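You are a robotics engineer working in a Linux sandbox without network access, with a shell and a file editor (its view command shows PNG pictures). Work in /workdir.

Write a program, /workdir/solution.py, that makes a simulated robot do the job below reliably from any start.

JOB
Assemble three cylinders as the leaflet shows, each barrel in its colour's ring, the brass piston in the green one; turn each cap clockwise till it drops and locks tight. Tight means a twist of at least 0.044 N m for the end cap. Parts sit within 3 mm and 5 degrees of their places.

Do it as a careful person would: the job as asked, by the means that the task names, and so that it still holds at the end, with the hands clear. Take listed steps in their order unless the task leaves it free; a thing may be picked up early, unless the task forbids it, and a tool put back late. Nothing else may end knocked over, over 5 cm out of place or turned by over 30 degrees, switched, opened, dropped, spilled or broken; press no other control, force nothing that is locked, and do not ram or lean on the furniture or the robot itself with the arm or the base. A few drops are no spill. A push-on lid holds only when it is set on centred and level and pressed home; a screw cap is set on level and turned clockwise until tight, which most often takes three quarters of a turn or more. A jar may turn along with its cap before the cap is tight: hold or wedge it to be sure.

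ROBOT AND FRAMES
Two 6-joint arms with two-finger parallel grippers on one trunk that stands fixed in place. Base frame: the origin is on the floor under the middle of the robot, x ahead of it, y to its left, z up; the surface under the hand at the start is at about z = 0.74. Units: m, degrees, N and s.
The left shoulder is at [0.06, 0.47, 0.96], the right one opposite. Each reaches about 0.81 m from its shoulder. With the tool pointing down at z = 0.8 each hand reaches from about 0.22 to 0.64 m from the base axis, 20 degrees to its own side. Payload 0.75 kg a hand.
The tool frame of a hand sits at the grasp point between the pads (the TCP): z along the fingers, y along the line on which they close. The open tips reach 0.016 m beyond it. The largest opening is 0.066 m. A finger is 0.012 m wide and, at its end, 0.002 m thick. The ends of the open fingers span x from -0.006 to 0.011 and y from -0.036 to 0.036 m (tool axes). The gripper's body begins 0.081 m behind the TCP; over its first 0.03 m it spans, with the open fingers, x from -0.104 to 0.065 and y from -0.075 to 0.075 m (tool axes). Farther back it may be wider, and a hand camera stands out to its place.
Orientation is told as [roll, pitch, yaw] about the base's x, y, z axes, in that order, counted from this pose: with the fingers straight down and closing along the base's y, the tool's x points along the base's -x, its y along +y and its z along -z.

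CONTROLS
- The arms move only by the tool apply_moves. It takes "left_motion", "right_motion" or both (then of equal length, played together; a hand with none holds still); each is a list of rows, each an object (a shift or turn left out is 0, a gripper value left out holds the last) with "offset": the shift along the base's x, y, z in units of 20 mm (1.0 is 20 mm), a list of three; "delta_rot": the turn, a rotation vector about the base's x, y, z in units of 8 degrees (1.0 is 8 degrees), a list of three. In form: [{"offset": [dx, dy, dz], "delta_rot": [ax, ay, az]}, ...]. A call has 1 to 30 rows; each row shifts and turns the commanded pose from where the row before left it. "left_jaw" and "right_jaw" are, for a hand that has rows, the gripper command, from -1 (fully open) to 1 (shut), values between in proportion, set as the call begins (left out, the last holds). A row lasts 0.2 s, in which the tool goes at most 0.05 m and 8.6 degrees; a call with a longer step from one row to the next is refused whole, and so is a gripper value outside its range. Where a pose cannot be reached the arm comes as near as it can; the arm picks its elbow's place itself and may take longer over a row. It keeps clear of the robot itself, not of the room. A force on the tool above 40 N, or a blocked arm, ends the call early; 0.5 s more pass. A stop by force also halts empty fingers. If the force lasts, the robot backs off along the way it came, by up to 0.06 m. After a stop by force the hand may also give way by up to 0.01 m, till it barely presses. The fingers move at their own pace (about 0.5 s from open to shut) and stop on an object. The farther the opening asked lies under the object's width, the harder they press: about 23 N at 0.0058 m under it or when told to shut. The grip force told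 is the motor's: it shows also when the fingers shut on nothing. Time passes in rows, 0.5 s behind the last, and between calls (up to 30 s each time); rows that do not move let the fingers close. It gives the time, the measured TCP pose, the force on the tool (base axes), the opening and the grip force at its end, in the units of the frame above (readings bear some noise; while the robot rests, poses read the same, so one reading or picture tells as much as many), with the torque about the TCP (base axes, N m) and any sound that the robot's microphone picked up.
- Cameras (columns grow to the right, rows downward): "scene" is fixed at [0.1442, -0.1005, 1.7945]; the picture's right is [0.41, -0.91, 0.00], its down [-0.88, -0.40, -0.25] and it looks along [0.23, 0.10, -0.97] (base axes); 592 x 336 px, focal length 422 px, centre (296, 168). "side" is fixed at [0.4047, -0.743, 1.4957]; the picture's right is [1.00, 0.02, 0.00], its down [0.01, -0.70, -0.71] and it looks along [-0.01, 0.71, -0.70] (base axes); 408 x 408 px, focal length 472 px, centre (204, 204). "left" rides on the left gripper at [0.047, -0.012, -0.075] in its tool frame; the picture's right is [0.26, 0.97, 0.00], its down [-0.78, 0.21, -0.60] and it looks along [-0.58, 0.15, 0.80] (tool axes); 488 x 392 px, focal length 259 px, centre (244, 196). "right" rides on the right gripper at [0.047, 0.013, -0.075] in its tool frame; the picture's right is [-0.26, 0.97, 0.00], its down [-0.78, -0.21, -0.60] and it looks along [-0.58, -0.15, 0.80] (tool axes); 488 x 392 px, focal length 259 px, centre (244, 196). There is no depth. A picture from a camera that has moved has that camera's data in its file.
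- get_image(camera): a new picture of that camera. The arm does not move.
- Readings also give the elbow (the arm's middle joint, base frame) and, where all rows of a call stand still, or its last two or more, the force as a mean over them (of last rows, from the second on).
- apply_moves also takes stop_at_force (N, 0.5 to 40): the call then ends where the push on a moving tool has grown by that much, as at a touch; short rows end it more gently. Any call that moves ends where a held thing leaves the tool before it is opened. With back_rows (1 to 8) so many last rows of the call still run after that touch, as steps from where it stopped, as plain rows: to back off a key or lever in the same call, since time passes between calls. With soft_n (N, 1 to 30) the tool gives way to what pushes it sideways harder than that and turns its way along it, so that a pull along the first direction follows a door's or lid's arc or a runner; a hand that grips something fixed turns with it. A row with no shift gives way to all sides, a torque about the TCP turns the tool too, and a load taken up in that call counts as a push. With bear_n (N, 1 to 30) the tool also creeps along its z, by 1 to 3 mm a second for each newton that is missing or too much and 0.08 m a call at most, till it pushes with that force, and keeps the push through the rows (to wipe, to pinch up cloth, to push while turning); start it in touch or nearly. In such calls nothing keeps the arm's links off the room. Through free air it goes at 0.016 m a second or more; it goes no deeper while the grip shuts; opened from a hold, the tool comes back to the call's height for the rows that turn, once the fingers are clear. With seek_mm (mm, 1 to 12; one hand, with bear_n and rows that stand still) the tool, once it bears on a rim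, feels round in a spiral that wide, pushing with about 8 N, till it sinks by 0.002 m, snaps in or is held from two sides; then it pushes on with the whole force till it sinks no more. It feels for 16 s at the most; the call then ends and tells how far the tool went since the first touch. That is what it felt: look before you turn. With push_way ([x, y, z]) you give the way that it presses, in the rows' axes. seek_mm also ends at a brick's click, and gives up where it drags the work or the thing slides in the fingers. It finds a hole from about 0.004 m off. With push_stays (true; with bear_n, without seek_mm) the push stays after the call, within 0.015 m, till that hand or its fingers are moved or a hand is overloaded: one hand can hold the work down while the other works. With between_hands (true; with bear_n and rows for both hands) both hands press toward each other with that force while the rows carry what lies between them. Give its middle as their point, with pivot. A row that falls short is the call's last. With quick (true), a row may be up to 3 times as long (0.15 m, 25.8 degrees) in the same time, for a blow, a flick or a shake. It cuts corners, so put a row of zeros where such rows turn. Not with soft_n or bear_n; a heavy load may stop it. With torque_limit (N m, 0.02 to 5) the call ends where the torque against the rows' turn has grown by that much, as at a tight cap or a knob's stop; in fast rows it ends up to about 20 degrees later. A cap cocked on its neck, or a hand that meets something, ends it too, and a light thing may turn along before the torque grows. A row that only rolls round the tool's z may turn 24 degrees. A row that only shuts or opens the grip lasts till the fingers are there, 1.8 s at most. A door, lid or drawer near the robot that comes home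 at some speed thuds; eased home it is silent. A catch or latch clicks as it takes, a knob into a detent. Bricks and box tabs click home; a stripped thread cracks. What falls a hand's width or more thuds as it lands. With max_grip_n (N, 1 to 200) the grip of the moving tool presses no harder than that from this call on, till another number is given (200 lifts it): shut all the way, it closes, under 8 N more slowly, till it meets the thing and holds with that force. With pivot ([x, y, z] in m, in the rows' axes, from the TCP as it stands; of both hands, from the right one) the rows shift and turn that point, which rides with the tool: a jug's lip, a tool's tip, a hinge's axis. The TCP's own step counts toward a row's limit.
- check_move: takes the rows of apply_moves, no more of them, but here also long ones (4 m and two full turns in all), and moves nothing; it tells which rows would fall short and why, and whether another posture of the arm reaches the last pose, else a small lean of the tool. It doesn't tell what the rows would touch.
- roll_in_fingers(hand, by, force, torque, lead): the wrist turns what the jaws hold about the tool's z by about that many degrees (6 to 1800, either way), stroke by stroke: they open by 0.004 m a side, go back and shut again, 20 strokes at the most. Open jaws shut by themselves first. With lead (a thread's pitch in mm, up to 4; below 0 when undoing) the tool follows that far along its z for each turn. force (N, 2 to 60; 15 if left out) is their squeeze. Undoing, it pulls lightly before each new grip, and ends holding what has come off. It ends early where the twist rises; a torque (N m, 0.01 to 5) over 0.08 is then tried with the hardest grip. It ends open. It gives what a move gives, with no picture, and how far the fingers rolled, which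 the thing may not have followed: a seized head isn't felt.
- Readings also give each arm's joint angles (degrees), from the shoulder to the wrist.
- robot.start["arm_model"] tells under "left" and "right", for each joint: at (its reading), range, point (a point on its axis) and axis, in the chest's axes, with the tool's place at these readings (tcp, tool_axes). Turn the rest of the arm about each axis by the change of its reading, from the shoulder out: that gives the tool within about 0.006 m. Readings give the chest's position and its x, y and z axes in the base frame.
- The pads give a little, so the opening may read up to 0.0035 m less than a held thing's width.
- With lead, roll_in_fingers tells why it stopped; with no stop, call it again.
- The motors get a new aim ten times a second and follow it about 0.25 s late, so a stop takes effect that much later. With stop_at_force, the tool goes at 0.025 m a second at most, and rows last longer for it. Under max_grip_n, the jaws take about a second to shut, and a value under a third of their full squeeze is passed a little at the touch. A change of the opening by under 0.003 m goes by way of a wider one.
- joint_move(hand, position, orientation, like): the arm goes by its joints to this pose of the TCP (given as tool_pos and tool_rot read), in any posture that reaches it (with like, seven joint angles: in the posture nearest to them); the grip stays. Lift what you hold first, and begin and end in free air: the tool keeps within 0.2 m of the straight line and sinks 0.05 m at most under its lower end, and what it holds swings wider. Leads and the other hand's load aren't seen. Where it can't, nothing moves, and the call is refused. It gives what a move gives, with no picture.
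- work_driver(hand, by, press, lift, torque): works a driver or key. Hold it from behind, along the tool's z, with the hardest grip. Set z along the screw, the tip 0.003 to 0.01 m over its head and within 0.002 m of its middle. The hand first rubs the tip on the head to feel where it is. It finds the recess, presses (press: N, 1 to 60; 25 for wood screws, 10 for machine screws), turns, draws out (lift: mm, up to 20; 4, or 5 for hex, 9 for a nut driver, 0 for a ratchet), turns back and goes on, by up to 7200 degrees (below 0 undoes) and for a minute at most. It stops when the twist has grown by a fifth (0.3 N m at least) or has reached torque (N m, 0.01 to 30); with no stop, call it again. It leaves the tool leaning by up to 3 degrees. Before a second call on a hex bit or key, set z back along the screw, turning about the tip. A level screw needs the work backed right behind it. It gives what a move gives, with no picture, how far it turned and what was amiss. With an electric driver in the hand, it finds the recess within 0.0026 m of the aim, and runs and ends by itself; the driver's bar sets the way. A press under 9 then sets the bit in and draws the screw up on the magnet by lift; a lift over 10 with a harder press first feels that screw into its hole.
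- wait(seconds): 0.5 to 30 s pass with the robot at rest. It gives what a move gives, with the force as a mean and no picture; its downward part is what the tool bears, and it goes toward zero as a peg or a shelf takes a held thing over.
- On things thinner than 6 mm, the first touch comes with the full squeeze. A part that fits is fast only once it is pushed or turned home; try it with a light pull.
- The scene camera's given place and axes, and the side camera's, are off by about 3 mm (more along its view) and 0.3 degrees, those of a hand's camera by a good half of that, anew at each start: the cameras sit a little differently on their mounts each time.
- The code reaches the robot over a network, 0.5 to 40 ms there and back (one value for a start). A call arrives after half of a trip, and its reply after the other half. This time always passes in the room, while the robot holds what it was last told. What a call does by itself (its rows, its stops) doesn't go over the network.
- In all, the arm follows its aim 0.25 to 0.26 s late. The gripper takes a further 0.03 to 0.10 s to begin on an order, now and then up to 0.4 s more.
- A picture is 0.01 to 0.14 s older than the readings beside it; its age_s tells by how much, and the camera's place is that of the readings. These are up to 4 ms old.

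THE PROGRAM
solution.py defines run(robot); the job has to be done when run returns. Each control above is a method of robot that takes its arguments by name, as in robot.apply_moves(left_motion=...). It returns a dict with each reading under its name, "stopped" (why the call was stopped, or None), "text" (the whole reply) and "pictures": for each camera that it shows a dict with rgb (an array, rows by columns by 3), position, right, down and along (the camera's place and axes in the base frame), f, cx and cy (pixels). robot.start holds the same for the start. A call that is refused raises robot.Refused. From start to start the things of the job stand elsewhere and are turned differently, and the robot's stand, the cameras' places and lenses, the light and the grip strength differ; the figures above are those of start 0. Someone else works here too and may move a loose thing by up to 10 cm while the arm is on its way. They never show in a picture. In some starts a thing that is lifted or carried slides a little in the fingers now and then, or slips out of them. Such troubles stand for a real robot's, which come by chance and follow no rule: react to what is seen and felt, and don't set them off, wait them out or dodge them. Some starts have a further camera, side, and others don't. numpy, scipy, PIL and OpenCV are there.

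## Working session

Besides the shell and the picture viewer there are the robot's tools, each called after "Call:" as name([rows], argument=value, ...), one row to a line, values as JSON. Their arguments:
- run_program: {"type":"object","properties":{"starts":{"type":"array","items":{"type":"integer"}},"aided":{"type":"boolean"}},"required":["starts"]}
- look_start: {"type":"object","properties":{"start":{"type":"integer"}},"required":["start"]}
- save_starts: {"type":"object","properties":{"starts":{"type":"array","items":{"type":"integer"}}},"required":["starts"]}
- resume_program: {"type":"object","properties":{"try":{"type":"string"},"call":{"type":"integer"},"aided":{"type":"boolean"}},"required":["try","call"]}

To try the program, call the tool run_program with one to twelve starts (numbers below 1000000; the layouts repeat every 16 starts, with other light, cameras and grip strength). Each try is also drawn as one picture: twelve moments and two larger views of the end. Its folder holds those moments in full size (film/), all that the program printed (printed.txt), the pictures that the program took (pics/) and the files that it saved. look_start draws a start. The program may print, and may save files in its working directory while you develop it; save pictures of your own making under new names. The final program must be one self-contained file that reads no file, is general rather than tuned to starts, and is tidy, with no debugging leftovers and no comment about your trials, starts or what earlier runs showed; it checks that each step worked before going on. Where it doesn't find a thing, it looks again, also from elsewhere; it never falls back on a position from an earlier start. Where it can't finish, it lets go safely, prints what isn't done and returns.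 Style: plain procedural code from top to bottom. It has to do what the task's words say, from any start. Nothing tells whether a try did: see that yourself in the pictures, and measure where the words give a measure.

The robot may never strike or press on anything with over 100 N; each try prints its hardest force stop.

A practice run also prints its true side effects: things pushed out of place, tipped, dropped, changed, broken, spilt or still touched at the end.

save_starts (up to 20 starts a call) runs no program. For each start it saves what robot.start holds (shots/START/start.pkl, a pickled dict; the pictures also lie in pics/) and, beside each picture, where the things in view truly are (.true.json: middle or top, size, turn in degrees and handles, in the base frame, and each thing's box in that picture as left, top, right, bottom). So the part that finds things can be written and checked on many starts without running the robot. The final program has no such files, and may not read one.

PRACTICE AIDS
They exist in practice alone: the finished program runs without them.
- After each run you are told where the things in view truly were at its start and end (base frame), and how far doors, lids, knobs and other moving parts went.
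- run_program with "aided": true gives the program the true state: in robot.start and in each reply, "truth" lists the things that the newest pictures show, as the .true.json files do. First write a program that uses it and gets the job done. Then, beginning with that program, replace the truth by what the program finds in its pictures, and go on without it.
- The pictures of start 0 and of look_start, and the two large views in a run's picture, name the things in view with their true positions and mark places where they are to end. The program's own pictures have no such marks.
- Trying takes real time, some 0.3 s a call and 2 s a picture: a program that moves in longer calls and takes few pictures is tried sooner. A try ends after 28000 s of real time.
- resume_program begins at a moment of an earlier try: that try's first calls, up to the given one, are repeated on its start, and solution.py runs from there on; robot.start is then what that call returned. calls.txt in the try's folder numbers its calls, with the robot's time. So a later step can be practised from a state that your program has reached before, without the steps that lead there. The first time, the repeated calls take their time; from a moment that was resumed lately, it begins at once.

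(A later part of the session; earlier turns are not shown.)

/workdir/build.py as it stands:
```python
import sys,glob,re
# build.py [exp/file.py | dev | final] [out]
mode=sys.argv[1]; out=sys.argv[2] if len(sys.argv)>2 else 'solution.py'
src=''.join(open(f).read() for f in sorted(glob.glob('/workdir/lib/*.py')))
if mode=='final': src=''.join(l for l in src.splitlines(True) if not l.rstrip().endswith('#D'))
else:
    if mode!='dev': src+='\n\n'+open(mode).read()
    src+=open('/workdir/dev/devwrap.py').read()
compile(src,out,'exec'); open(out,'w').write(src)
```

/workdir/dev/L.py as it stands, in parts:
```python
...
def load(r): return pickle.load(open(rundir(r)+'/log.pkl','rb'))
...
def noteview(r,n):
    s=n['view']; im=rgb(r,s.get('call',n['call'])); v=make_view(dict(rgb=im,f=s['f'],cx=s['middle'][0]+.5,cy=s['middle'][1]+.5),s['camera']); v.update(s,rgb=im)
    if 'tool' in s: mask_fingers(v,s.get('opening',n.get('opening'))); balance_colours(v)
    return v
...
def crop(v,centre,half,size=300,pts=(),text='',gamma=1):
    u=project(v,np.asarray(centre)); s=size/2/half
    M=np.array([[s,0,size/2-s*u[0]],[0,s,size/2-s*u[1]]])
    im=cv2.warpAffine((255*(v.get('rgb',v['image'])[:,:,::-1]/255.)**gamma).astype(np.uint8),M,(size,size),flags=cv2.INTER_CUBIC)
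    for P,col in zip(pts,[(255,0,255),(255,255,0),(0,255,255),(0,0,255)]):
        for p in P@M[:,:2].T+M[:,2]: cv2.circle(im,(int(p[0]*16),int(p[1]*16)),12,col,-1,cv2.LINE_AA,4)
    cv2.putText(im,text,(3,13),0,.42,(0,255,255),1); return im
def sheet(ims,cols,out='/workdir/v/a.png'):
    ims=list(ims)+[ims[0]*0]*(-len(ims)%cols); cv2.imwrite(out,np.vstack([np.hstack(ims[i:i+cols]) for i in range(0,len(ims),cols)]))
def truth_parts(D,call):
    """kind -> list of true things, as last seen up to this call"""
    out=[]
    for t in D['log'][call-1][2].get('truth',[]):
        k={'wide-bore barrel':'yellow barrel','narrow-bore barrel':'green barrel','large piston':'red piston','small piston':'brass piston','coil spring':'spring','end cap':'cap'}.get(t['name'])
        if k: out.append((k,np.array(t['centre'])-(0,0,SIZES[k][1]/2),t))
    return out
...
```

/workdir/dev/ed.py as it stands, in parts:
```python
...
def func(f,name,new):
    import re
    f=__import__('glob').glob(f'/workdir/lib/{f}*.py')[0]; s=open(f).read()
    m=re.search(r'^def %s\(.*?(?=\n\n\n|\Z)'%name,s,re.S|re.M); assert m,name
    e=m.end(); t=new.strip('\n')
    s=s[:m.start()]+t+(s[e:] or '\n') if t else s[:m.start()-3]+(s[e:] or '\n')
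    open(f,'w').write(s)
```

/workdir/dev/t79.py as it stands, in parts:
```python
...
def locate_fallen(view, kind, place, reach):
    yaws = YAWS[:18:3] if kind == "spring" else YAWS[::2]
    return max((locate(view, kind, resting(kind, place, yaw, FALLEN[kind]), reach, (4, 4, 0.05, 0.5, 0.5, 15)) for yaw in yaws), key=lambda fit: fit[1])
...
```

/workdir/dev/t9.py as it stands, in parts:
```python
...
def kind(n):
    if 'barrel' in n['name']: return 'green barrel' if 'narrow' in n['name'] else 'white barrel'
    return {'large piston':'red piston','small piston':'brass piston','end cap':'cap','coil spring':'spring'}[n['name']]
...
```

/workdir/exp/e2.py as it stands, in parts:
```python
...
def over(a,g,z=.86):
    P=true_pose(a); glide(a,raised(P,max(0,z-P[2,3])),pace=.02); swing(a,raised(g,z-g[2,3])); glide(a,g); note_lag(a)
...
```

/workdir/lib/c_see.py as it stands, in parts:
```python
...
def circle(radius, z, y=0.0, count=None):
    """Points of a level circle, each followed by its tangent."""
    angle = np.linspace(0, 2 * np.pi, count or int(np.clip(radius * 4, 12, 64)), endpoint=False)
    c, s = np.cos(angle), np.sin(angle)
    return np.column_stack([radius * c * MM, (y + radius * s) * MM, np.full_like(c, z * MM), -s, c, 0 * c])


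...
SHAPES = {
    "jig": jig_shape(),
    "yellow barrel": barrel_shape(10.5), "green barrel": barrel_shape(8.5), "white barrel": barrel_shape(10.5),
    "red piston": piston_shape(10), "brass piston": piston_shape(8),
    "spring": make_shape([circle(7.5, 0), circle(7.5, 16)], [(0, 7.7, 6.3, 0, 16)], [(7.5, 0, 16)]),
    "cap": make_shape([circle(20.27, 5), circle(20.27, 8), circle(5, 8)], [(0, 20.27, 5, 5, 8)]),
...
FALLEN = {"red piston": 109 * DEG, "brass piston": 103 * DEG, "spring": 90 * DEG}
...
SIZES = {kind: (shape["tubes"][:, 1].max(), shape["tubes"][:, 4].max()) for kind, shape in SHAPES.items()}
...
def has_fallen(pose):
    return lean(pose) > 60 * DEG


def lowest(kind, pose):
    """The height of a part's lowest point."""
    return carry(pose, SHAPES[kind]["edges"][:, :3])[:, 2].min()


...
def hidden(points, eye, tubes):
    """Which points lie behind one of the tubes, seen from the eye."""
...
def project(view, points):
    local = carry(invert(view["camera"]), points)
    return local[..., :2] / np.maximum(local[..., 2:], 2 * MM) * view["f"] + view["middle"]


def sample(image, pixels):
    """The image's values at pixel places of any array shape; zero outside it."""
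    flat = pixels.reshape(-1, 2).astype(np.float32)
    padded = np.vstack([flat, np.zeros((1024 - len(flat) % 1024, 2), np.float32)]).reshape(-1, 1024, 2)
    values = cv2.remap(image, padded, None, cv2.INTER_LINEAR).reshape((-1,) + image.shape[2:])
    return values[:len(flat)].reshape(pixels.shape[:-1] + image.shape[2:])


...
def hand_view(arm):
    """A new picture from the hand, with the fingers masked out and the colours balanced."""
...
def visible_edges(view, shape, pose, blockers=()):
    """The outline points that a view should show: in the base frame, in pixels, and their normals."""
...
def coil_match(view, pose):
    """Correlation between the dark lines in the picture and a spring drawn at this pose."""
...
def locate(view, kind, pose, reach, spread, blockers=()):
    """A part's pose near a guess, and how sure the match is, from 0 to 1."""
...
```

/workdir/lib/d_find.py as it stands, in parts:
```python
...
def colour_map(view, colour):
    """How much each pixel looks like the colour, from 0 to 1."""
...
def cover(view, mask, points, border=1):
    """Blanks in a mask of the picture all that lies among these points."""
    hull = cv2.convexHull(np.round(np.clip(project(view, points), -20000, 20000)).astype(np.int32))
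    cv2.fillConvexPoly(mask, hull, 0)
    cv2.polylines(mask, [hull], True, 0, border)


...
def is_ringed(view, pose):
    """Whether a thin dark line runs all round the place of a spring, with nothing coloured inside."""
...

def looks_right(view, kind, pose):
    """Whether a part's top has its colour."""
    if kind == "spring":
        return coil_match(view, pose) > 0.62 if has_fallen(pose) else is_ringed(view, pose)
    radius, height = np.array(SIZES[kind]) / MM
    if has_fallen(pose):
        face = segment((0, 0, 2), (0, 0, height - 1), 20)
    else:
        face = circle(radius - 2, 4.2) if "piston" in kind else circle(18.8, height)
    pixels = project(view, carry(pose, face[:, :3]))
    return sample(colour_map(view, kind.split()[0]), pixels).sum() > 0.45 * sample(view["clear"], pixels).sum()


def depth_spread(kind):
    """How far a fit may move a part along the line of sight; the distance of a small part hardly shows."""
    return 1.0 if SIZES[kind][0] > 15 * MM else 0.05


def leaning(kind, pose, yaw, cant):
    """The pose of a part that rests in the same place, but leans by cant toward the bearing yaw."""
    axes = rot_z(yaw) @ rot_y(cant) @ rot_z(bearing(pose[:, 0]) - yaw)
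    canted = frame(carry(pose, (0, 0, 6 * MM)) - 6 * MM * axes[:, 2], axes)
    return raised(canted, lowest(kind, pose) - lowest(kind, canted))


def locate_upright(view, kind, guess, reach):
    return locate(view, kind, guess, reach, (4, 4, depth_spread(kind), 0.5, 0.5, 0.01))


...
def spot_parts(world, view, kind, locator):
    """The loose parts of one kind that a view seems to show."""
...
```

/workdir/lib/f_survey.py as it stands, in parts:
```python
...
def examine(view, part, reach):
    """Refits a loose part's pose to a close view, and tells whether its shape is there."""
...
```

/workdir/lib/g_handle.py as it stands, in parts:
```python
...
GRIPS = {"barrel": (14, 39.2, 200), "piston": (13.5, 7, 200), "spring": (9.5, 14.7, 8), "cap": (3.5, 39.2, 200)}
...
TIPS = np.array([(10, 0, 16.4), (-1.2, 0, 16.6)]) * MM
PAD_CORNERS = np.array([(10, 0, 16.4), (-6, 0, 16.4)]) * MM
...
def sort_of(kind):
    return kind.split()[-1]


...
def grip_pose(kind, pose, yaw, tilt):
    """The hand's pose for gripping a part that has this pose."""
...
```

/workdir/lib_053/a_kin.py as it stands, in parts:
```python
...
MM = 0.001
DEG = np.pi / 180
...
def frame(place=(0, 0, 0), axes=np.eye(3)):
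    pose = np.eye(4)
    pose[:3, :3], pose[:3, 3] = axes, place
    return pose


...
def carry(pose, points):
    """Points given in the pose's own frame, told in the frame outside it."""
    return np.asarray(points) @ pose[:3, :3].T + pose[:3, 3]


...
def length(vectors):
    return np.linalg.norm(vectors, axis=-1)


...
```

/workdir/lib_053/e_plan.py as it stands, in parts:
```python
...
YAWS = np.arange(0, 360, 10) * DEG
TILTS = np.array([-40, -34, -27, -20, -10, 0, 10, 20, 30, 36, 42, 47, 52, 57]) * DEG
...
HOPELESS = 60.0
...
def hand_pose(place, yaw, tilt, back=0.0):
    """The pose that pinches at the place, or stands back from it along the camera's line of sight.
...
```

View /workdir/v/a.png

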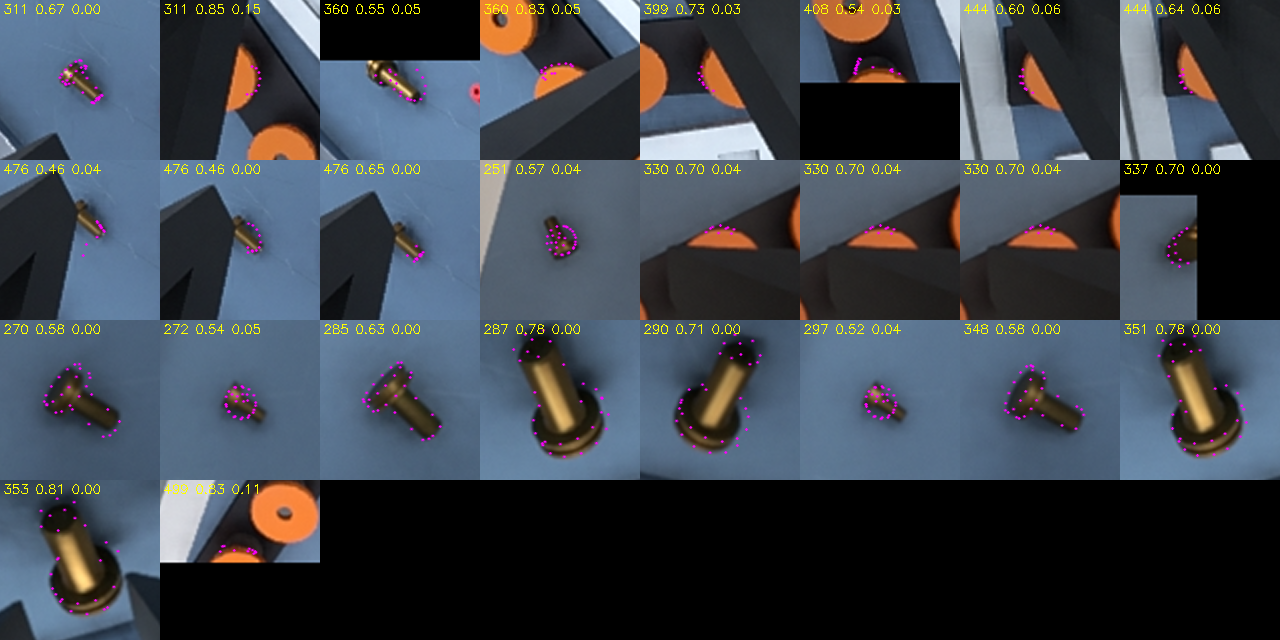

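```bash
cd /workdir && dev/e <<'EOF'
sub('d','''def looks_right(view, kind, pose):''','''def silhouette_match(view, kind, pose):
    """Correlation between a piston's silhouette and the picture's lack of blue; zero if much of it is hidden."""
    if sample(view["clear"], project(view, carry(pose, SHAPES[kind]["edges"][:, :3]))).mean() < 0.8:
        return 0.0
    bare, far = np.ones((2, *view["clear"].shape), np.uint8)
    for (radius, bottom, top), (mask, more) in itertools.product(SHAPES[kind]["walls"], ((bare, 0), (far, 7))):
        rims = np.vstack([circle(radius + more, z) for z in (bottom - more, top + more)])
        cover(view, mask, carry(pose, rims[:, :3]))
    near = (far == 0) & (view["clear"] > 0)
    a, b = bare[near], view["image"][near][:, 2]
    return float(np.mean((a - a.mean()) * b) / (a.std() * np.hypot(b.std(), 10) + 1e-6))


def looks_right(view, kind, pose):''')
EOF
cd dev && cat > t87.py <<'EOF'
from L import *
import L,time
L.dbg=lambda *a:None
def both(view,kind,guess,reach):
    up,s=locate_upright(view,kind,guess,reach)
    F=[locate(view, kind, leaning(kind, guess, yaw, FALLEN[kind]), reach, (4, 4, 0.05, 0.5, 0.5, 15))[0] for yaw in YAWS[::2]]
    p=max(F,key=lambda p:silhouette_match(view,kind,p))
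    R.append((p,s,silhouette_match(view,kind,up),silhouette_match(view,kind,p),looks_right(view,kind,p)))
    return up,s
out=[]
for r in ['053_start306','055_start324','055_start325','055_start326']+['054_start32%d'%i for i in range(4)]:
    D=load(r); m=[n for n in D['notes'] if n['tag']=='mat'][0]
    for n in D['notes']:
        if n['tag'] not in('search','far','near','examine') or (r[:3]=='053' and n['call']>400): continue
        for k in ('brass piston','red piston'):
            T=[t for kk,q,t in truth_parts(D,n['view']['call']) if kk==k]; R=[]
            if n['tag']=='examine':
                if n['fits'][0][0]!=k: continue
                p=n['fits'][0][1]; both(noteview(r,n),k,frame((*carry(p,(0,0,.006))[:2],lowest(k,p))),10*MM)
            else:
                if n.get('kind',k)!=k or (k=='red piston' and not any(t['tilt']>60 for t in T)): continue
                spot_parts(dict(jig=m['jig'],leaflet=m['leaflet'],fitted=[],loose=[],stand=[]),noteview(r,n),k,both)
            for p,*x in R:
                d=min([(round(1000*length(carry(p,(0,0,.011))[:2]-t['centre'][:2])),int(t['tilt'])) for t in T] or [(999,0)])
                out.append((r[-3:],n['call'],n['tag'],k[:3],*d,*np.round(x,2)))
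pickle.dump(out,open('t87.pkl','wb'))
EOF
time python3 t87.py; python3 - <<'EOF'
import pickle
o=pickle.load(open('/workdir/dev/t87.pkl','rb'))
f=lambda x:print(*x)
print('lying');[f(x) for x in sorted([x for x in o if x[4]<20 and x[5]>60],key=lambda x:x[8])]
print('upright');[f(x) for x in sorted([x for x in o if x[4]<20 and x[5]<60],key=lambda x:x[7]-x[8])[:8]]
print('false');[f(x) for x in sorted([x for x in o if x[4]>=20],key=lambda x:-x[8])[:8]]
EOF
```

```text
lying
324 337 search bra 11 103 0.5 0.0 0.0 1.0
323 91 far red 15 108 0.27 0.42 0.48 1.0
323 93 near red 3 108 0.29 0.13 0.49 1.0
322 86 near bra 7 103 0.3 0.47 0.55 1.0
322 84 far bra 6 103 0.33 0.37 0.56 1.0
325 353 examine bra 7 103 0.18 0.47 0.69 1.0
324 356 examine bra 2 102 0.29 0.54 0.7 1.0
324 346 examine bra 1 103 0.29 0.58 0.71 1.0
306 360 search bra 5 103 0.42 0.0 0.73 1.0
325 295 search bra 9 103 0.26 0.5 0.74 1.0
321 83 near red 8 109 0.35 0.7 0.74 1.0
320 59 near red 6 109 0.35 0.65 0.75 1.0
324 354 examine bra 2 102 0.28 0.59 0.76 1.0
325 272 search bra 8 103 0.39 0.67 0.76 1.0
325 287 examine bra 6 103 0.21 0.6 0.76 1.0
325 290 examine bra 6 103 0.18 0.55 0.76 1.0
325 351 examine bra 7 103 0.21 0.65 0.76 1.0
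325 297 search bra 8 103 0.39 0.69 0.77 1.0
306 338 search bra 8 103 0.35 0.53 0.78 1.0
306 344 search bra 4 103 0.39 0.64 0.78 1.0
324 344 examine bra 1 103 0.26 0.62 0.78 1.0
320 77 near bra 5 103 0.21 0.53 0.78 1.0
306 284 search bra 4 103 0.39 0.71 0.79 1.0
306 309 search bra 8 103 0.29 0.62 0.79 1.0
306 311 search bra 4 103 0.36 0.7 0.79 1.0
306 362 examine bra 4 103 0.3 0.65 0.79 1.0
306 387 search bra 4 103 0.41 0.66 0.79 1.0
324 341 examine bra 3 103 0.31 0.55 0.79 1.0
325 346 search bra 8 103 0.25 0.67 0.79 1.0
306 332 examine bra 5 103 0.23 0.35 0.8 1.0
306 348 examine bra 5 103 0.26 0.6 0.8 1.0
306 379 examine bra 5 103 0.26 0.6 0.8 1.0
306 389 examine bra 5 103 0.17 0.57 0.8 1.0
324 251 search bra 2 103 0.41 0.66 0.8 1.0
306 303 examine bra 5 103 0.27 0.66 0.81 1.0
306 340 examine bra 5 103 0.26 0.64 0.81 1.0
325 270 examine bra 9 103 0.32 0.66 0.81 1.0
325 274 examine bra 8 103 0.3 0.64 0.81 1.0
325 283 search bra 8 103 0.27 0.4 0.81 1.0
325 348 examine bra 7 103 0.3 0.67 0.81 1.0
320 75 far bra 6 103 0.58 0.64 0.81 1.0
321 81 far red 8 109 0.52 0.78 0.81 1.0
323 91 far red 5 109 0.39 0.66 0.81 1.0
306 276 examine bra 5 103 0.31 0.66 0.82 1.0
324 246 search red 3 109 0.59 0.79 0.82 1.0
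325 285 examine bra 7 103 0.29 0.55 0.83 1.0
323 57 far red 5 109 0.54 0.75 0.83 1.0
323 59 near red 6 109 0.35 0.63 0.83 1.0
323 93 near red 6 109 0.3 0.69 0.83 1.0
325 268 search bra 5 103 0.24 0.63 0.84 1.0
320 57 far red 6 109 0.58 0.79 0.84 1.0
324 274 search bra 2 103 0.31 0.66 0.86 1.0
306 329 search bra 6 103 0.35 0.73 0.87 1.0
306 300 search bra 5 103 0.35 0.7 0.88 1.0
306 376 search bra 5 103 0.39 0.81 0.88 1.0
325 316 search bra 8 103 0.2 0.7 0.88 1.0
306 272 search bra 4 103 0.45 0.82 0.89 1.0
upright
306 198 examine red 13 0 0.87 0.0 0.63 1.0
323 45 examine red 10 0 0.8 0.0 0.62 1.0
323 76 examine red 13 0 0.81 0.0 0.61 1.0
325 375 examine bra 5 0 0.56 0.0 0.58 0.0
326 321 examine red 2 0 0.74 0.0 0.58 1.0
325 445 examine red 15 0 0.68 0.0 0.57 0.0
325 167 examine red 13 0 0.77 0.0 0.53 0.0
326 162 examine red 5 0 0.79 0.37 0.48 1.0
false
324 266 examine bra 179 103 0.14 0.01 0.51 0.0
325 320 examine bra 146 103 0.13 -0.18 0.49 1.0
320 75 far bra 181 103 0.23 0.16 0.49 1.0
324 330 search bra 201 103 0.14 0.03 0.48 1.0
325 324 examine bra 249 103 0.14 -0.11 0.48 0.0
326 287 search bra 270 0 0.19 0.05 0.48 1.0
324 330 search bra 170 103 0.11 0.34 0.47 1.0
306 360 search bra 182 103 0.33 0.3 0.46 1.0
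real	3m13.477s
user	2m50.508s
sys	0m23.297s
```

```bash
cd /workdir && dev/e <<'EOF'
func('d','silhouette_match','''def silhouette_match(view, kind, pose):
    """Correlation between a piston's silhouette and the picture's lack of blue, times the share that is in view."""
    bare, far = np.ones((2, *view["clear"].shape), np.uint8)
    for (radius, bottom, top), (mask, more) in itertools.product(SHAPES[kind]["walls"], ((bare, 0), (far, 7))):
        rims = np.vstack([circle(radius + more, z) for z in (bottom - more, top + more)])
        cover(view, mask, carry(pose, rims[:, :3]))
    share = sample(view["clear"], project(view, carry(pose, SHAPES[kind]["edges"][:, :3]))).mean()
    if share < 0.5:
        return 0.0
    near = (far == 0) & (view["clear"] > 0)
    a, b = bare[near], view["image"][near][:, 2]
    return float(share * np.mean((a - a.mean()) * b) / (a.std() * np.hypot(b.std(), 10) + 1e-6))
''')
EOF
cd dev; time python3 t87.py; python3 - <<'EOF'
import pickle
o=pickle.load(open('/workdir/dev/t87.pkl','rb'))
f=lambda x:print(*x)
print('lying');[f(x) for x in sorted([x for x in o if x[4]<20 and x[5]>60],key=lambda x:x[8])[:12]]
print('upright');[f(x) for x in sorted([x for x in o if x[4]<20 and x[5]<60],key=lambda x:x[7]-x[8])[:8]]
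print('upright low');[f(x) for x in sorted([x for x in o if x[4]<20 and x[5]<60 and x[6]<.62],key=lambda x:x[7]-x[8])[:8]]
print('false');[f(x) for x in sorted([x for x in o if x[4]>=20],key=lambda x:-x[8])[:8]]
EOF
```

```text
lying
324 337 search bra 8 103 0.5 0.0 0.47 1.0
323 91 far red 15 108 0.27 0.42 0.48 1.0
323 93 near red 3 108 0.29 0.13 0.49 1.0
322 86 near bra 7 103 0.3 0.47 0.55 1.0
322 84 far bra 6 103 0.33 0.37 0.56 1.0
306 360 search bra 5 103 0.42 0.36 0.59 1.0
324 356 examine bra 2 102 0.29 0.52 0.6 1.0
325 353 examine bra 7 103 0.18 0.47 0.61 1.0
324 346 examine bra 1 103 0.29 0.58 0.69 1.0
325 295 search bra 9 103 0.26 0.5 0.74 1.0
321 83 near red 8 109 0.35 0.7 0.74 1.0
320 59 near red 6 109 0.35 0.65 0.75 1.0
upright
326 162 examine red 5 0 0.79 0.37 0.48 1.0
326 298 examine red 7 0 0.84 0.34 0.42 1.0
326 164 examine red 8 0 0.79 0.33 0.4 1.0
324 183 examine red 9 0 0.73 0.42 0.44 1.0
326 321 examine red 2 0 0.74 0.49 0.51 1.0
322 63 examine bra 2 0 0.82 0.29 0.31 1.0
326 296 examine red 7 0 0.77 0.39 0.41 1.0
323 45 examine red 10 0 0.8 0.5 0.5 1.0
upright low
325 413 examine red 16 0 0.6 0.52 0.51 0.0
325 375 examine bra 13 0 0.56 0.6 0.49 1.0
325 411 examine red 17 0 0.57 0.72 0.58 1.0
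325 250 examine bra 13 0 0.6 0.68 0.51 1.0
326 182 examine red 17 0 0.51 0.67 0.47 1.0
326 180 examine red 17 0 0.56 0.73 0.46 1.0
false
324 266 examine bra 179 103 0.14 0.01 0.51 0.0
325 320 examine bra 146 103 0.13 -0.18 0.49 1.0
325 324 examine bra 249 103 0.14 -0.11 0.48 0.0
326 287 search bra 270 0 0.19 0.05 0.48 1.0
324 330 search bra 170 103 0.11 0.34 0.47 1.0
306 360 search bra 182 103 0.33 0.3 0.46 1.0
324 330 search bra 201 103 0.14 0.03 0.45 1.0
324 339 examine bra 325 103 0.15 -0.01 0.45 1.0
real	3m11.021s
user	2m47.871s
sys	0m23.387s
```

```bash
cd /workdir && dev/e <<'EOF'
func('d','locate_anyhow','''def locate_fallen(view, kind, guess, reach):
    """Locates a part that lies on its side; a piston is judged by its silhouette, as its edges are dim."""
    fits = [locate(view, kind, leaning(kind, guess, yaw, FALLEN[kind]), reach, (4, 4, 0.05, 0.5, 0.5, 15))
            for yaw in YAWS[::2]]
    if "piston" in kind:
        fits = [(pose, silhouette_match(view, kind, pose)) for pose, _ in fits]
    return max(fits, key=lambda fit: fit[1])


def locate_anyhow(view, kind, guess, reach):
    """Locates a part that may also be propped up on the white edge of the jig or the tray, or may have fallen over."""
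    pose, score = locate_upright(view, kind, leaning(kind, guess, 0, 0) if has_fallen(guess) else guess, reach)
    beside = project(view, pose[:3, 3] + circle(SIZES[kind][0] / MM + 3, 0)[:, :3])
    fits = [(pose, score)]
    if score < 0.75 and ("piston" not in kind or sample(colour_map(view, "white"), beside).mean() > 0.05):
        fits += [locate(view, kind, leaning(kind, pose, yaw, 18 * DEG), 4 * MM,
                        (5, 5, depth_spread(kind), 10, 10, 0.01)) for yaw in YAWS[::6]]
    if score < 0.6 and kind in FALLEN:
        fallen = locate_fallen(view, kind, guess, reach)
        if fallen[1] > (0.62 if kind == "spring" else max(0.54, silhouette_match(view, kind, pose))):
            fits.append(fallen)
    return max(fits, key=lambda fit: fit[1] + 0.1 * (fit is fits[0]))
''')
sub('d','''        return coil_match(view, pose) > 0.62 if has_fallen(pose) else is_ringed(view, pose)''','''        return has_fallen(pose) or is_ringed(view, pose)''')
EOF
python3 build.py exp/inject.py
```

```text
(no output)
```

Call:
run_program(starts=[324,327,328,329], aided=true)

```text
start 324: the program ran to its end; ended at 724 s after 445 calls; force stops 0; side effects: none; picture: runs/056_start324/film.png
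truly, at the start (base frame, m): wide-bore barrel middle [0.533, -0.058, 0.752], turned 108.0 degrees; large piston middle [0.415, 0.05, 0.751], turned 60.0 degrees; coil spring middle [0.514, -0.135, 0.748], turned -40.0 degrees; narrow-bore barrel middle [0.38, 0.294, 0.752], turned -123.0 degrees; small piston middle [0.336, -0.002, 0.751], turned 100.0 degrees; coil spring middle [0.594, -0.172, 0.75], turned 30.0 degrees; wide-bore barrel middle [0.387, 0.206, 0.752], turned -31.0 degrees; large piston middle [0.419, -0.099, 0.751], turned 39.0 degrees; coil spring middle [0.293, -0.125, 0.748], turned -6.0 degrees; end cap middle [0.388, -0.167, 0.764], turned -76.0 degrees; end cap middle [0.403, -0.223, 0.764], turned -41.0 degrees; end cap middle [0.417, -0.279, 0.764], turned -6.0 degrees; cap stand middle [0.403, -0.223, 0.752], turned -76.0 degrees; small parts tray middle [0.528, -0.239, 0.744], turned -95.0 degrees; leaflet middle [0.748, 0.045, 0.873], turned -93.0 degrees
truly, at the end (base frame, m): wide-bore barrel middle [0.47, 0.1, 0.766], turned 144.0 degrees; large piston middle [0.401, 0.014, 0.747], turned -97.0 degrees; coil spring middle [0.514, -0.135, 0.748], turned -40.0 degrees; narrow-bore barrel middle [0.47, 0.02, 0.766], turned -12.0 degrees; small piston middle [0.469, 0.02, 0.767], turned 101.0 degrees; coil spring middle [0.594, -0.172, 0.75], turned 30.0 degrees; wide-bore barrel middle [0.469, -0.06, 0.766], turned 90.0 degrees; large piston middle [0.47, 0.1, 0.767], turned 64.0 degrees; coil spring middle [0.293, -0.125, 0.748], turned -6.0 degrees; end cap middle [0.388, -0.167, 0.764], turned -76.0 degrees; end cap middle [0.403, -0.223, 0.764], turned -41.0 degrees; end cap middle [0.417, -0.279, 0.764], turned -6.0 degrees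; black lead middle [0.378, -0.475, 0.743]; red tape gun middle [0.459, 0.519, 0.769], turned 10.0 degrees; black plug middle [0.505, -0.451, 0.746], turned -90.0 degrees; black plug middle [0.505, -0.499, 0.746], turned -90.0 degrees
truly, parts that move: brown carton right bottom flap turns from 90 (shut) to 0 (open) degrees: -0 at the start, -0 to -0 on the way, -0 at the end
Stopped: the fingers have missed the red piston
Not done: the red piston for the white ring
Not done: the spring for the yellow ring
Not done: the spring for the green ring
Not done: the spring for the white ring
calls 445 real 339 cpu 70

start 327: the program ran to its end; ended at 638 s after 395 calls; force stops 0; side effects: none; picture: runs/056_start327/film.png
truly, at the start (base frame, m): wide-bore barrel middle [0.445, 0.066, 0.752], turned 87.0 degrees; large piston middle [0.193, -0.32, 0.751], turned -65.0 degrees; narrow-bore barrel middle [0.305, -0.033, 0.752], turned 53.0 degrees; small piston middle [0.42, -0.236, 0.751], turned 70.0 degrees; coil spring middle [0.473, -0.068, 0.748], turned -165.0 degrees; wide-bore barrel middle [0.306, 0.093, 0.752], turned 38.0 degrees; large piston middle [0.26, -0.227, 0.751], turned -28.0 degrees; coil spring middle [0.558, -0.381, 0.748], turned 85.0 degrees; end cap middle [0.271, -0.33, 0.764], turned -93.0 degrees; end cap middle [0.268, -0.388, 0.764], turned -58.0 degrees; end cap middle [0.265, -0.446, 0.764], turned -23.0 degrees; small parts tray middle [0.42, -0.375, 0.744], turned -90.0 degrees; red tape gun middle [0.359, 0.369, 0.769], turned 10.0 degrees; cap stand middle [0.268, -0.388, 0.752], turned -93.0 degrees; leaflet middle [0.649, -0.101, 0.873], turned -107.0 degrees
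truly, at the end (base frame, m): wide-bore barrel middle [0.37, -0.051, 0.766], turned 71.0 degrees; large piston middle [0.185, -0.357, 0.747], turned 12.0 degrees; narrow-bore barrel middle [0.37, -0.13, 0.766], turned 55.0 degrees; small piston middle [0.369, -0.131, 0.767], turned -64.0 degrees; wide-bore barrel middle [0.37, -0.21, 0.766], turned 38.0 degrees; large piston middle [0.369, -0.051, 0.767], turned 24.0 degrees; coil spring middle [0.558, -0.381, 0.748], turned 85.0 degrees; end cap middle [0.271, -0.33, 0.764], turned -93.0 degrees; end cap middle [0.268, -0.388, 0.764], turned -58.0 degrees; end cap middle [0.265, -0.446, 0.764], turned -23.0 degrees; red tape gun middle [0.359, 0.369, 0.769], turned 10.0 degrees; small parts tray middle [0.42, -0.375, 0.744], turned -90.0 degrees; cap stand middle [0.268, -0.388, 0.752], turned -93.0 degrees; black plug middle [0.405, -0.601, 0.746], turned -90.0 degrees; brown carton back top flap middle [0.431, 0.635, 0.751], turned to 0.0 degrees (shut 90.0, open 0.0); black plug middle [0.405, -0.649, 0.746], turned -90.0 degrees
truly, parts that move: brown carton back top flap turns from 90 (shut) to 0 (open) degrees: 0 at the start, 0 to 0 on the way, 0 at the end; brown carton back bottom flap turns from 90 (shut) to 0 (open) degrees: 0 at the start, 0 to 0 on the way, 0 at the end; brown carton right wall turns from 90 (shut) to 0 (open) degrees: 2 at the start, 2 to 2 on the way, 2 at the end; brown carton right top flap turns from 90 (shut) to 0 (open) degrees: -0 at the start, -0 to -0 on the way, -0 at the end; brown carton back wall turns from 90 (shut) to 0 (open) degrees: 178 at the start, 178 to 178 on the way, 178 at the end
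Stopped: no red piston is to be seen
Not done: the red piston for the white ring
Not done: the spring for the yellow ring
Not done: the spring for the green ring
Not done: the spring for the white ring
calls 395 real 304 cpu 66

start 328: the program ran to its end; ended at 717 s after 498 calls; force stops 0; side effects: none; picture: runs/056_start328/film.png
truly, at the start (base frame, m): wide-bore barrel middle [0.428, 0.194, 0.752], turned -62.0 degrees; large piston middle [0.569, -0.061, 0.751], turned -128.0 degrees; coil spring middle [0.371, -0.024, 0.748], turned -176.0 degrees; narrow-bore barrel middle [0.382, 0.034, 0.752], turned 59.0 degrees; small piston middle [0.589, -0.159, 0.751], turned 53.0 degrees; coil spring middle [0.501, -0.171, 0.748], turned -50.0 degrees; wide-bore barrel middle [0.409, -0.086, 0.752], turned 164.0 degrees; large piston middle [0.54, -0.162, 0.751], turned 165.0 degrees; coil spring middle [0.438, -0.326, 0.748], turned -55.0 degrees; end cap middle [0.311, -0.188, 0.764], turned -69.0 degrees; end cap middle [0.332, -0.242, 0.764], turned -34.0 degrees; end cap middle [0.352, -0.297, 0.764], turned 1.0 degrees; cap stand middle [0.332, -0.242, 0.752], turned -69.0 degrees; small parts tray middle [0.52, -0.275, 0.744], turned -90.0 degrees; black plug middle [0.505, -0.501, 0.746], turned -90.0 degrees; leaflet middle [0.763, 0.008, 0.873], turned -80.0 degrees
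truly, at the end (base frame, m): wide-bore barrel middle [0.47, 0.05, 0.766], turned 33.0 degrees; large piston middle [0.469, -0.11, 0.767], turned -112.0 degrees; coil spring middle [0.47, -0.11, 0.769], turned 176.0 degrees; narrow-bore barrel middle [0.47, -0.03, 0.766], turned 49.0 degrees; small piston middle [0.47, -0.03, 0.767], turned 53.0 degrees; coil spring middle [0.47, -0.03, 0.769], turned -39.0 degrees; wide-bore barrel middle [0.47, -0.11, 0.766], turned 134.0 degrees; large piston middle [0.47, 0.05, 0.767], turned -169.0 degrees; coil spring middle [0.471, 0.05, 0.769], turned 139.0 degrees; end cap middle [0.311, -0.188, 0.764], turned -69.0 degrees; end cap middle [0.332, -0.242, 0.764], turned -34.0 degrees; end cap middle [0.352, -0.297, 0.764], turned 1.0 degrees; red tape gun middle [0.459, 0.469, 0.769], turned 10.0 degrees; black lead middle [0.378, -0.525, 0.743]; black plug middle [0.505, -0.501, 0.746], turned -90.0 degrees; black plug middle [0.505, -0.549, 0.746], turned -90.0 degrees
truly, parts that move: brown carton right bottom flap turns from 90 (shut) to 0 (open) degrees: -0 at the start, -0 to -0 on the way, -0 at the end; brown carton right wall turns from 90 (shut) to 0 (open) degrees: 2 at the start, 2 to 2 on the way, 2 at the end
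calls 498 real 337 cpu 62

start 329: the program ran to its end; ended at 684 s after 443 calls; force stops 0; side effects: none; picture: runs/056_start329/film.png
truly, at the start (base frame, m): wide-bore barrel middle [0.598, 0.338, 0.752], turned -121.0 degrees; large piston middle [0.293, -0.039, 0.751], turned -56.0 degrees; coil spring middle [0.392, -0.13, 0.748], turned 160.0 degrees; narrow-bore barrel middle [0.36, -0.017, 0.752], turned -38.0 degrees; small piston middle [0.566, -0.073, 0.751], turned -62.0 degrees; coil spring middle [0.54, -0.029, 0.748], turned -175.0 degrees; wide-bore barrel middle [0.381, 0.094, 0.752], turned -7.0 degrees; large piston middle [0.449, -0.17, 0.754], turned -148.0 degrees; coil spring middle [0.59, -0.147, 0.748], turned 107.0 degrees; end cap middle [0.364, -0.19, 0.764], turned -114.0 degrees; end cap middle [0.341, -0.243, 0.764], turned -79.0 degrees; end cap middle [0.318, -0.297, 0.764], turned -44.0 degrees; cap stand middle [0.341, -0.243, 0.752], turned -114.0 degrees; small parts tray middle [0.52, -0.275, 0.744], turned -90.0 degrees; red tape gun middle [0.459, 0.469, 0.769], turned 10.0 degrees; leaflet middle [0.731, -0.134, 0.873], turned -95.0 degrees
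truly, at the end (base frame, m): wide-bore barrel middle [0.47, 0.05, 0.766], turned -155.0 degrees; large piston middle [0.299, -0.088, 0.747], turned 41.0 degrees; coil spring middle [0.392, -0.13, 0.748], turned 160.0 degrees; narrow-bore barrel middle [0.47, -0.03, 0.766], turned -50.0 degrees; small piston middle [0.47, -0.031, 0.767], turned -69.0 degrees; coil spring middle [0.54, -0.029, 0.748], turned -175.0 degrees; wide-bore barrel middle [0.47, -0.11, 0.766], turned -47.0 degrees; large piston middle [0.47, 0.049, 0.767], turned -26.0 degrees; coil spring middle [0.59, -0.147, 0.748], turned 107.0 degrees; end cap middle [0.364, -0.19, 0.764], turned -114.0 degrees; end cap middle [0.341, -0.243, 0.764], turned -79.0 degrees; end cap middle [0.318, -0.297, 0.764], turned -44.0 degrees; red tape gun middle [0.459, 0.469, 0.769], turned 10.0 degrees; black lead middle [0.378, -0.525, 0.743]; black plug middle [0.505, -0.501, 0.746], turned -90.0 degrees; black plug middle [0.505, -0.549, 0.746], turned -90.0 degrees
truly, parts that move: brown carton right bottom flap turns from 90 (shut) to 0 (open) degrees: -0 at the start, -0 to -0 on the way, -0 at the end; brown carton back bottom flap turns from 90 (shut) to 0 (open) degrees: 0 at the start, 0 to 0 on the way, 0 at the end
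Stopped: the red piston is not where it was
Not done: the red piston for the white ring
Not done: the spring for the yellow ring
Not done: the spring for the green ring
Not done: the spring for the white ring
calls 443 real 329 cpu 77
```

```bash
cd /workdir; for s in 324 327 329; do echo == $s; awk '/STEP red piston white/{f=1} f' runs/056_start$s/dbg.txt | awk '/DROP/{f=1} f' | grep -vE '  jig|gap error|STEP' | cut -c1-150 | head -26; done
```

```text
== 324
== 327
== 329
[317] NOTE DROP [321 -46 780]
[318] TROUBLE dropped
[323]   inner red piston False 0.34 0.00 T<piston 470,49,767 y-26 t0>
[323] TROUBLE the red piston is not where it was
[330]   examine red piston 0.76 [-6.91 10.34  0.  ] lean 108.93 T<piston 295,-81,747 y33 t109>
[330]  plan red piston [291.35 -66.69 750.82] right tilt -40.00 yaw 270.00 cost 2.77 False
[333]   examine red piston 0.65 [ -4.34 -15.22   0.  ] lean 109.08 T<piston 295,-81,747 y33 t109>
[333]  plan red piston [287.02 -81.91 750.82] left tilt -34.00 yaw 60.00 cost 2.37 False
[336]   examine red piston 0.76 [ 3.74 14.67 -0.  ] lean 109.25 T<piston 295,-81,747 y33 t109>
[336]  plan red piston [290.75 -67.24 750.82] right tilt -40.00 yaw 270.00 cost 2.77 False
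[339]   examine red piston 0.65 [ -3.7  -14.81  -0.  ] lean 109.08 T<piston 295,-81,747 y33 t109>
[341]   examine red piston 0.55 [ 4.15 13.14 -0.  ] lean 108.99 T<piston 294,-81,747 y30 t108>
[351]   at grip [-0.16  0.78 -0.24  0.05  0.53 -0.72]
[352]   closed 17.50
[352] TROUBLE the fingers have missed the red piston
[355]  plan red piston [291.21 -68.91 750.81] right tilt -40.00 yaw 270.00 cost 2.77 False
[357]   examine red piston 0.68 [-0.53 -6.18 -0.  ] lean 109.52 T<piston 299,-88,747 y41 t108>
[357]  plan red piston [290.67 -75.09 750.81] right tilt -40.00 yaw 300.00 cost 1.71 False
[359]   examine red piston 0.62 [-0.65 -0.85 -0.05] lean 109.64 T<piston 299,-88,747 y41 t108>
[361]   examine red piston 0.25 [  6.37  -9.64 -10.92] lean 0.14 T<piston 299,-88,747 y41 t108>
[361] TROUBLE the red piston is not where it was
[368]   examine red piston 0.38 [  1.87  -6.9  -10.82] lean 0.20 T<piston 299,-88,747 y41 t108>
[368]  plan red piston [293.28 -82.11 740.  ] right tilt -20.00 yaw 60.00 cost 0.01 True
[370]   examine red piston 0.77 [-3.11  4.8  10.78] lean 109.13 T<piston 299,-88,747 y41 t108>
[370]  plan red piston [290.18 -77.31 750.78] right tilt -40.00 yaw 300.00 cost 1.70 False
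[372]   examine red piston 0.24 [  5.92  -8.59 -10.82] lean 0.08 T<piston 299,-88,747 y41 t108>
```

```bash
cd /workdir; for s in 324 327; do echo == $s; awk '/DROP/{f=1} f' runs/056_start$s/dbg.txt | grep -E 'red|DROP|closed|at grip' |grep -vE '  jig|gap error|STEP' | cut -c1-150 | sed -n '1,3p;12,34p'; done; cd dev; cat > t88.py <<'EOF'
from L import *
ims=[]
for r in sys.argv[1:]:
    D=load(r); a=[]
    for n in D['notes']:
        if n['tag']=='examine' and n['fits'][0][0] in FALLEN and len(a)<8:
            k,p=n['fits'][0]
            if any(kk==k and t['tilt']>60 and length(p[:2,3]-t['centre'][:2])<.03 for kk,q,t in truth_parts(D,n['view']['call'])):
                v=noteview(r,n); a.append(crop(v,carry(p,(0,0,.008)),50,160,[visible_edges(v,SHAPES[k],p)[1][::3]],'%d'%(n['call'])))
    ims+=a
sheet(ims,8)
EOF
python3 t88.py 056_start324 056_start329 056_start327 056_start328
```

```text
== 324
[180] NOTE DROP [413  50 770]
[184]  plan red piston [ 418.03 -100.13  740.  ] right tilt -40.00 yaw 180.00 cost 1.24 True
[188]   examine red piston 0.81 [-1.76  1.4   0.  ] lean 0.10 T<piston 419,-99,751 y39 t0>
[269]   closed 6.80
[302]   examine red piston 0.83 [ 0.31 -1.16  0.  ] lean 108.79 T<piston 402,15,747 y-82 t109>
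[302]  plan red piston [403.83  24.54 750.82] right tilt -34.00 yaw 250.00 cost 6.58 False
[305]   examine red piston 0.71 [ 0.05  0.66 -0.  ] lean 109.25 T<piston 402,15,747 y-82 t109>
[307]   examine red piston 0.56 [-0.19  0.13  0.  ] lean 109.47 T<piston 402,15,747 y-82 t109>
[310]   at grip [-0.46  0.51  0.79 -0.31 -1.2   1.81]
[311]   closed 18.20
[311] TROUBLE the fingers have missed the red piston
[314]  plan red piston [403.68  25.34 750.82] right tilt -34.00 yaw 250.00 cost 6.53 False
[316]   examine red piston 0.71 [ 1.05 -0.64 -0.04] lean 108.94 T<piston 403,15,747 y-76 t108>
[318]   examine red piston 0.57 [-0.92  0.01 -0.  ] lean 109.41 T<piston 403,15,747 y-76 t108>
[322]   at grip [-0.24  0.22 -0.1   0.1   0.13 -0.35]
[323]   closed 18.40
[323] TROUBLE the fingers have missed the red piston
[326]  plan red piston [403.8   24.71 750.78] right tilt -34.00 yaw 250.00 cost 6.55 False
[328]   examine red piston 0.71 [-0.08 -1.46 -0.02] lean 109.22 T<piston 402,13,747 y-78 t108>
[330]   examine red piston 0.28 [ -5.87  -2.75 -10.83] lean 0.22 T<piston 402,13,747 y-78 t108>
[330] TROUBLE the red piston is not where it was
[337]   examine red piston 0.75 [-1.16 -0.45 -0.  ] lean 109.49 T<piston 402,13,747 y-78 t108>
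[337]  plan red piston [402.93  23.   750.82] right tilt -34.00 yaw 250.00 cost 6.72 False
[339]   examine red piston 0.70 [ 0.18  0.19 -0.05] lean 109.39 T<piston 402,13,747 y-78 t108>
[341]   examine red piston 0.54 [ 1.26 -0.36 -0.01] lean 109.38 T<piston 402,13,747 y-78 t108>
[346]   at grip [ 0.15  0.21  1.13  0.07  0.07 -0.02]
== 327
[168] NOTE DROP [ 182 -325  770]
[172]  plan red piston [ 249.93 -231.71  740.  ] right tilt -20.00 yaw 50.00 cost 0.01 True
[174]   examine red piston 0.80 [0.56 1.29 0.  ] lean 0.12 T<piston 260,-227,751 y-28 t0>
[245]   closed 6.80
[280]   examine red piston 0.68 [ 0.26 -0.   -0.01] lean 108.69 T<piston 185,-357,747 y12 t109>
[280] TROUBLE the red piston is not where it was
[287]   examine red piston 0.66 [-1.8  -0.49 -0.  ] lean 108.73 T<piston 185,-357,747 y12 t109>
[287] TROUBLE the red piston is not where it was
[294]   examine red piston 0.66 [-2.2  -0.23 -0.  ] lean 108.79 T<piston 185,-357,747 y12 t109>
[294] TROUBLE the red piston is not where it was
[301]   examine red piston 0.67 [-0.81 -1.11 -0.  ] lean 108.82 T<piston 185,-357,747 y12 t109>
[301] TROUBLE the red piston is not where it was
[328] TROUBLE no red piston is to be seen
[338]   examine red piston 0.66 [-1.28  1.14 -0.  ] lean 108.79 T<piston 185,-357,747 y12 t109>
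[338] TROUBLE the red piston is not where it was
[347]   examine red piston 0.66 [-0.74  1.25 -0.  ] lean 108.67 T<piston 185,-357,747 y12 t109>
[347] TROUBLE the red piston is not where it was
[356]   examine red piston 0.66 [-0.52  1.55 -0.  ] lean 108.72 T<piston 185,-357,747 y12 t109>
[356] TROUBLE the red piston is not where it was
[365]   examine red piston 0.66 [-0.69  1.07 -0.  ] lean 108.64 T<piston 185,-357,747 y12 t109>
[365] TROUBLE the red piston is not where it was
[391] TROUBLE no red piston is to be seen
```

View /workdir/v/a.png

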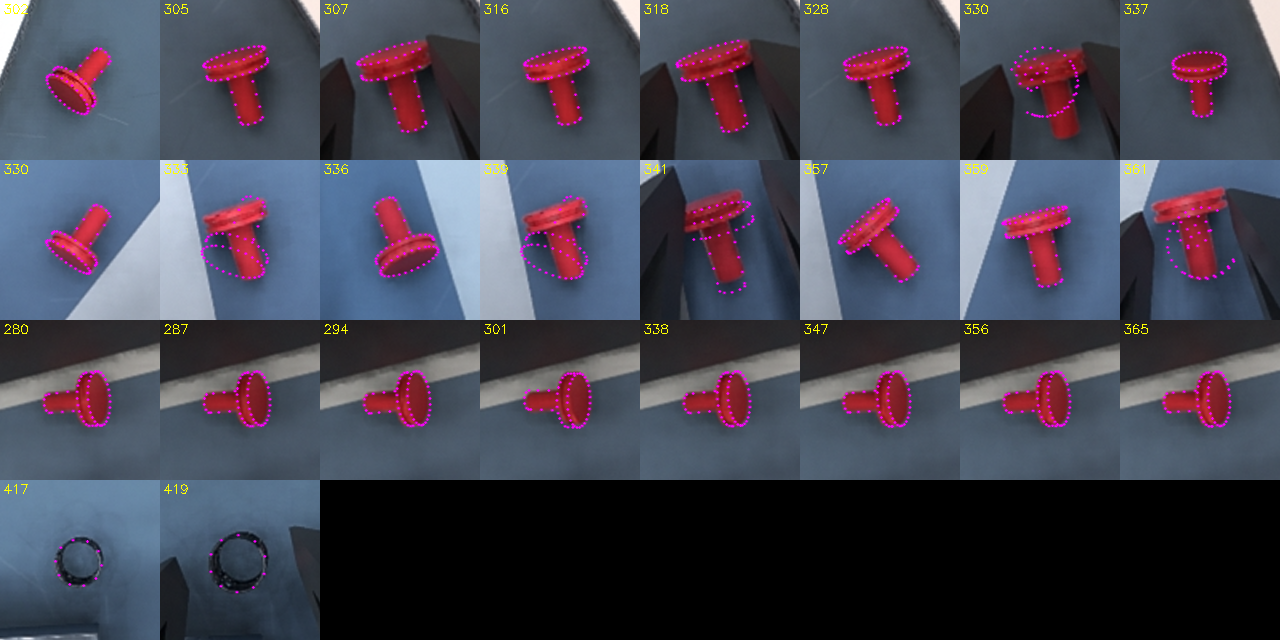

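```bash
cd /workdir && dev/e <<'EOF'
func('g','grip_pose','''def grip_pose(kind, pose, yaw, tilt):
    """The hand's pose for gripping a part that has this pose. One that has fallen is taken by its top end."""
    hand = hand_pose(np.zeros(3), yaw, tilt)
    if has_fallen(pose):
        place = carry(pose, (0, 0, SIZES[kind][1])) - carry(hand, (2 * MM, 0, 5 * MM))
        place[2] = lowest(kind, pose) + 1.5 * MM - carry(hand, PAD_CORNERS)[:, 2].min()
    else:
        place = carry(pose, (0, 0, GRIPS[sort_of(kind)][0] * MM - carry(hand, TIPS)[:, 2].min()))
    return frame(place) @ hand
''')
sub('g','''        take += HOPELESS * (abs(along) < np.cos(6 * DEG)) + 30 * np.maximum(38 * DEG + np.outer(TILTS, along), 0)
''','''        over = -np.outer(TILTS, along)
        take += HOPELESS * ((abs(along) < np.cos(6 * DEG)) | (over < -15 * DEG)) + 30 * np.maximum(38 * DEG - over, 0)
''')
sub('g','''    if not examine(hand_view(arm), part, 4 * MM):''','''    if not has_fallen(part["pose"]) and not examine(hand_view(arm), part, 4 * MM):''')
sub('d','''    a, b = bare[near], view["image"][near][:, 2]
    return float(share * np.mean((a - a.mean()) * b) / (a.std() * np.hypot(b.std(), 10) + 1e-6))''','''    a, b = 1 - bare[near], colour_map(view, kind.split()[0])[near]
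    return float(share * np.mean((a - a.mean()) * b) / (a.std() * np.hypot(b.std(), 0.1) + 1e-6))''')
sub('d',"silhouette and the picture's lack of blue,","silhouette and its colour in the picture,")
EOF
cd dev; sed -i "s/'055_start326'\]/'055_start326','056_start324','056_start329','056_start327']/; s/(r\[:3\]=='053' and n\['call'\]>400)/(r[:3] in ('053','056') and n['call']>375)/" t87.py; time python3 t87.py; python3 - <<'EOF'
import pickle
o=pickle.load(open('/workdir/dev/t87.pkl','rb'))
f=lambda x:print(*x)
print('lying');[f(x) for x in sorted([x for x in o if x[4]<20 and x[5]>60],key=lambda x:x[8])[:12]]
print('lying diff');[f(x) for x in sorted([x for x in o if x[4]<20 and x[5]>60],key=lambda x:x[8]-x[7])[:6]]
[f(x) for x in o if x[0]=='329' and 329<x[1]<362]
print('upright low');[f(x) for x in sorted([x for x in o if x[4]<20 and x[5]<60 and x[6]<.62],key=lambda x:x[7]-x[8])[:5]]
print('false');[f(x) for x in sorted([x for x in o if x[4]>=20],key=lambda x:-x[8])[:6]]
EOF
```

```text
lying
324 337 search bra 11 103 0.5 0.0 0.36 1.0
306 360 search bra 6 103 0.42 0.33 0.52 1.0
325 268 search bra 5 103 0.24 0.5 0.54 1.0
325 316 search bra 8 103 0.2 0.53 0.58 1.0
306 272 search bra 4 103 0.45 0.61 0.6 1.0
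325 295 search bra 9 103 0.26 0.38 0.61 1.0
306 329 search bra 6 103 0.35 0.56 0.63 1.0
306 300 search bra 5 103 0.35 0.54 0.65 1.0
325 283 search bra 8 103 0.27 0.24 0.67 1.0
329 341 examine red 6 108 0.23 0.36 0.68 1.0
322 84 far bra 6 103 0.33 0.36 0.68 1.0
324 251 search bra 2 103 0.41 0.58 0.69 1.0
lying diff
306 272 search bra 4 103 0.45 0.61 0.6 1.0
325 268 search bra 5 103 0.24 0.5 0.54 1.0
325 316 search bra 8 103 0.2 0.53 0.58 1.0
306 329 search bra 6 103 0.35 0.56 0.63 1.0
327 336 search red 10 109 0.5 0.82 0.91 1.0
327 354 search red 10 109 0.51 0.82 0.91 1.0
329 330 examine red 5 109 0.24 0.21 0.91 1.0
329 333 examine red 6 109 0.21 0.3 0.92 1.0
329 336 examine red 5 109 0.28 0.26 0.93 1.0
329 339 examine red 7 109 0.18 0.32 0.88 1.0
329 341 examine red 6 108 0.23 0.36 0.68 1.0
329 357 examine red 5 108 0.27 0.42 0.92 1.0
329 359 examine red 5 108 0.19 0.24 0.92 1.0
329 361 examine red 5 108 0.24 0.26 0.81 1.0
upright low
325 375 examine bra 10 0 0.56 0.73 0.51 1.0
329 190 examine red 8 19 0.48 0.82 0.59 1.0
325 413 examine red 7 0 0.6 0.8 0.56 1.0
329 188 examine red 7 19 0.61 0.96 0.69 1.0
325 250 examine bra 6 0 0.6 0.81 0.47 0.0
false
324 280 search bra 224 103 0.27 0.49 0.68 1.0
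327 336 search bra 305 0 0.24 0.58 0.63 1.0
325 316 search bra 261 103 0.18 0.63 0.59 1.0
325 435 search bra 202 0 0.14 0.45 0.59 1.0
326 291 search bra 193 0 0.29 0.34 0.58 1.0
329 328 search bra 262 0 0.2 0.24 0.57 1.0
real	4m53.161s
user	4m18.372s
sys	0m35.472s
```

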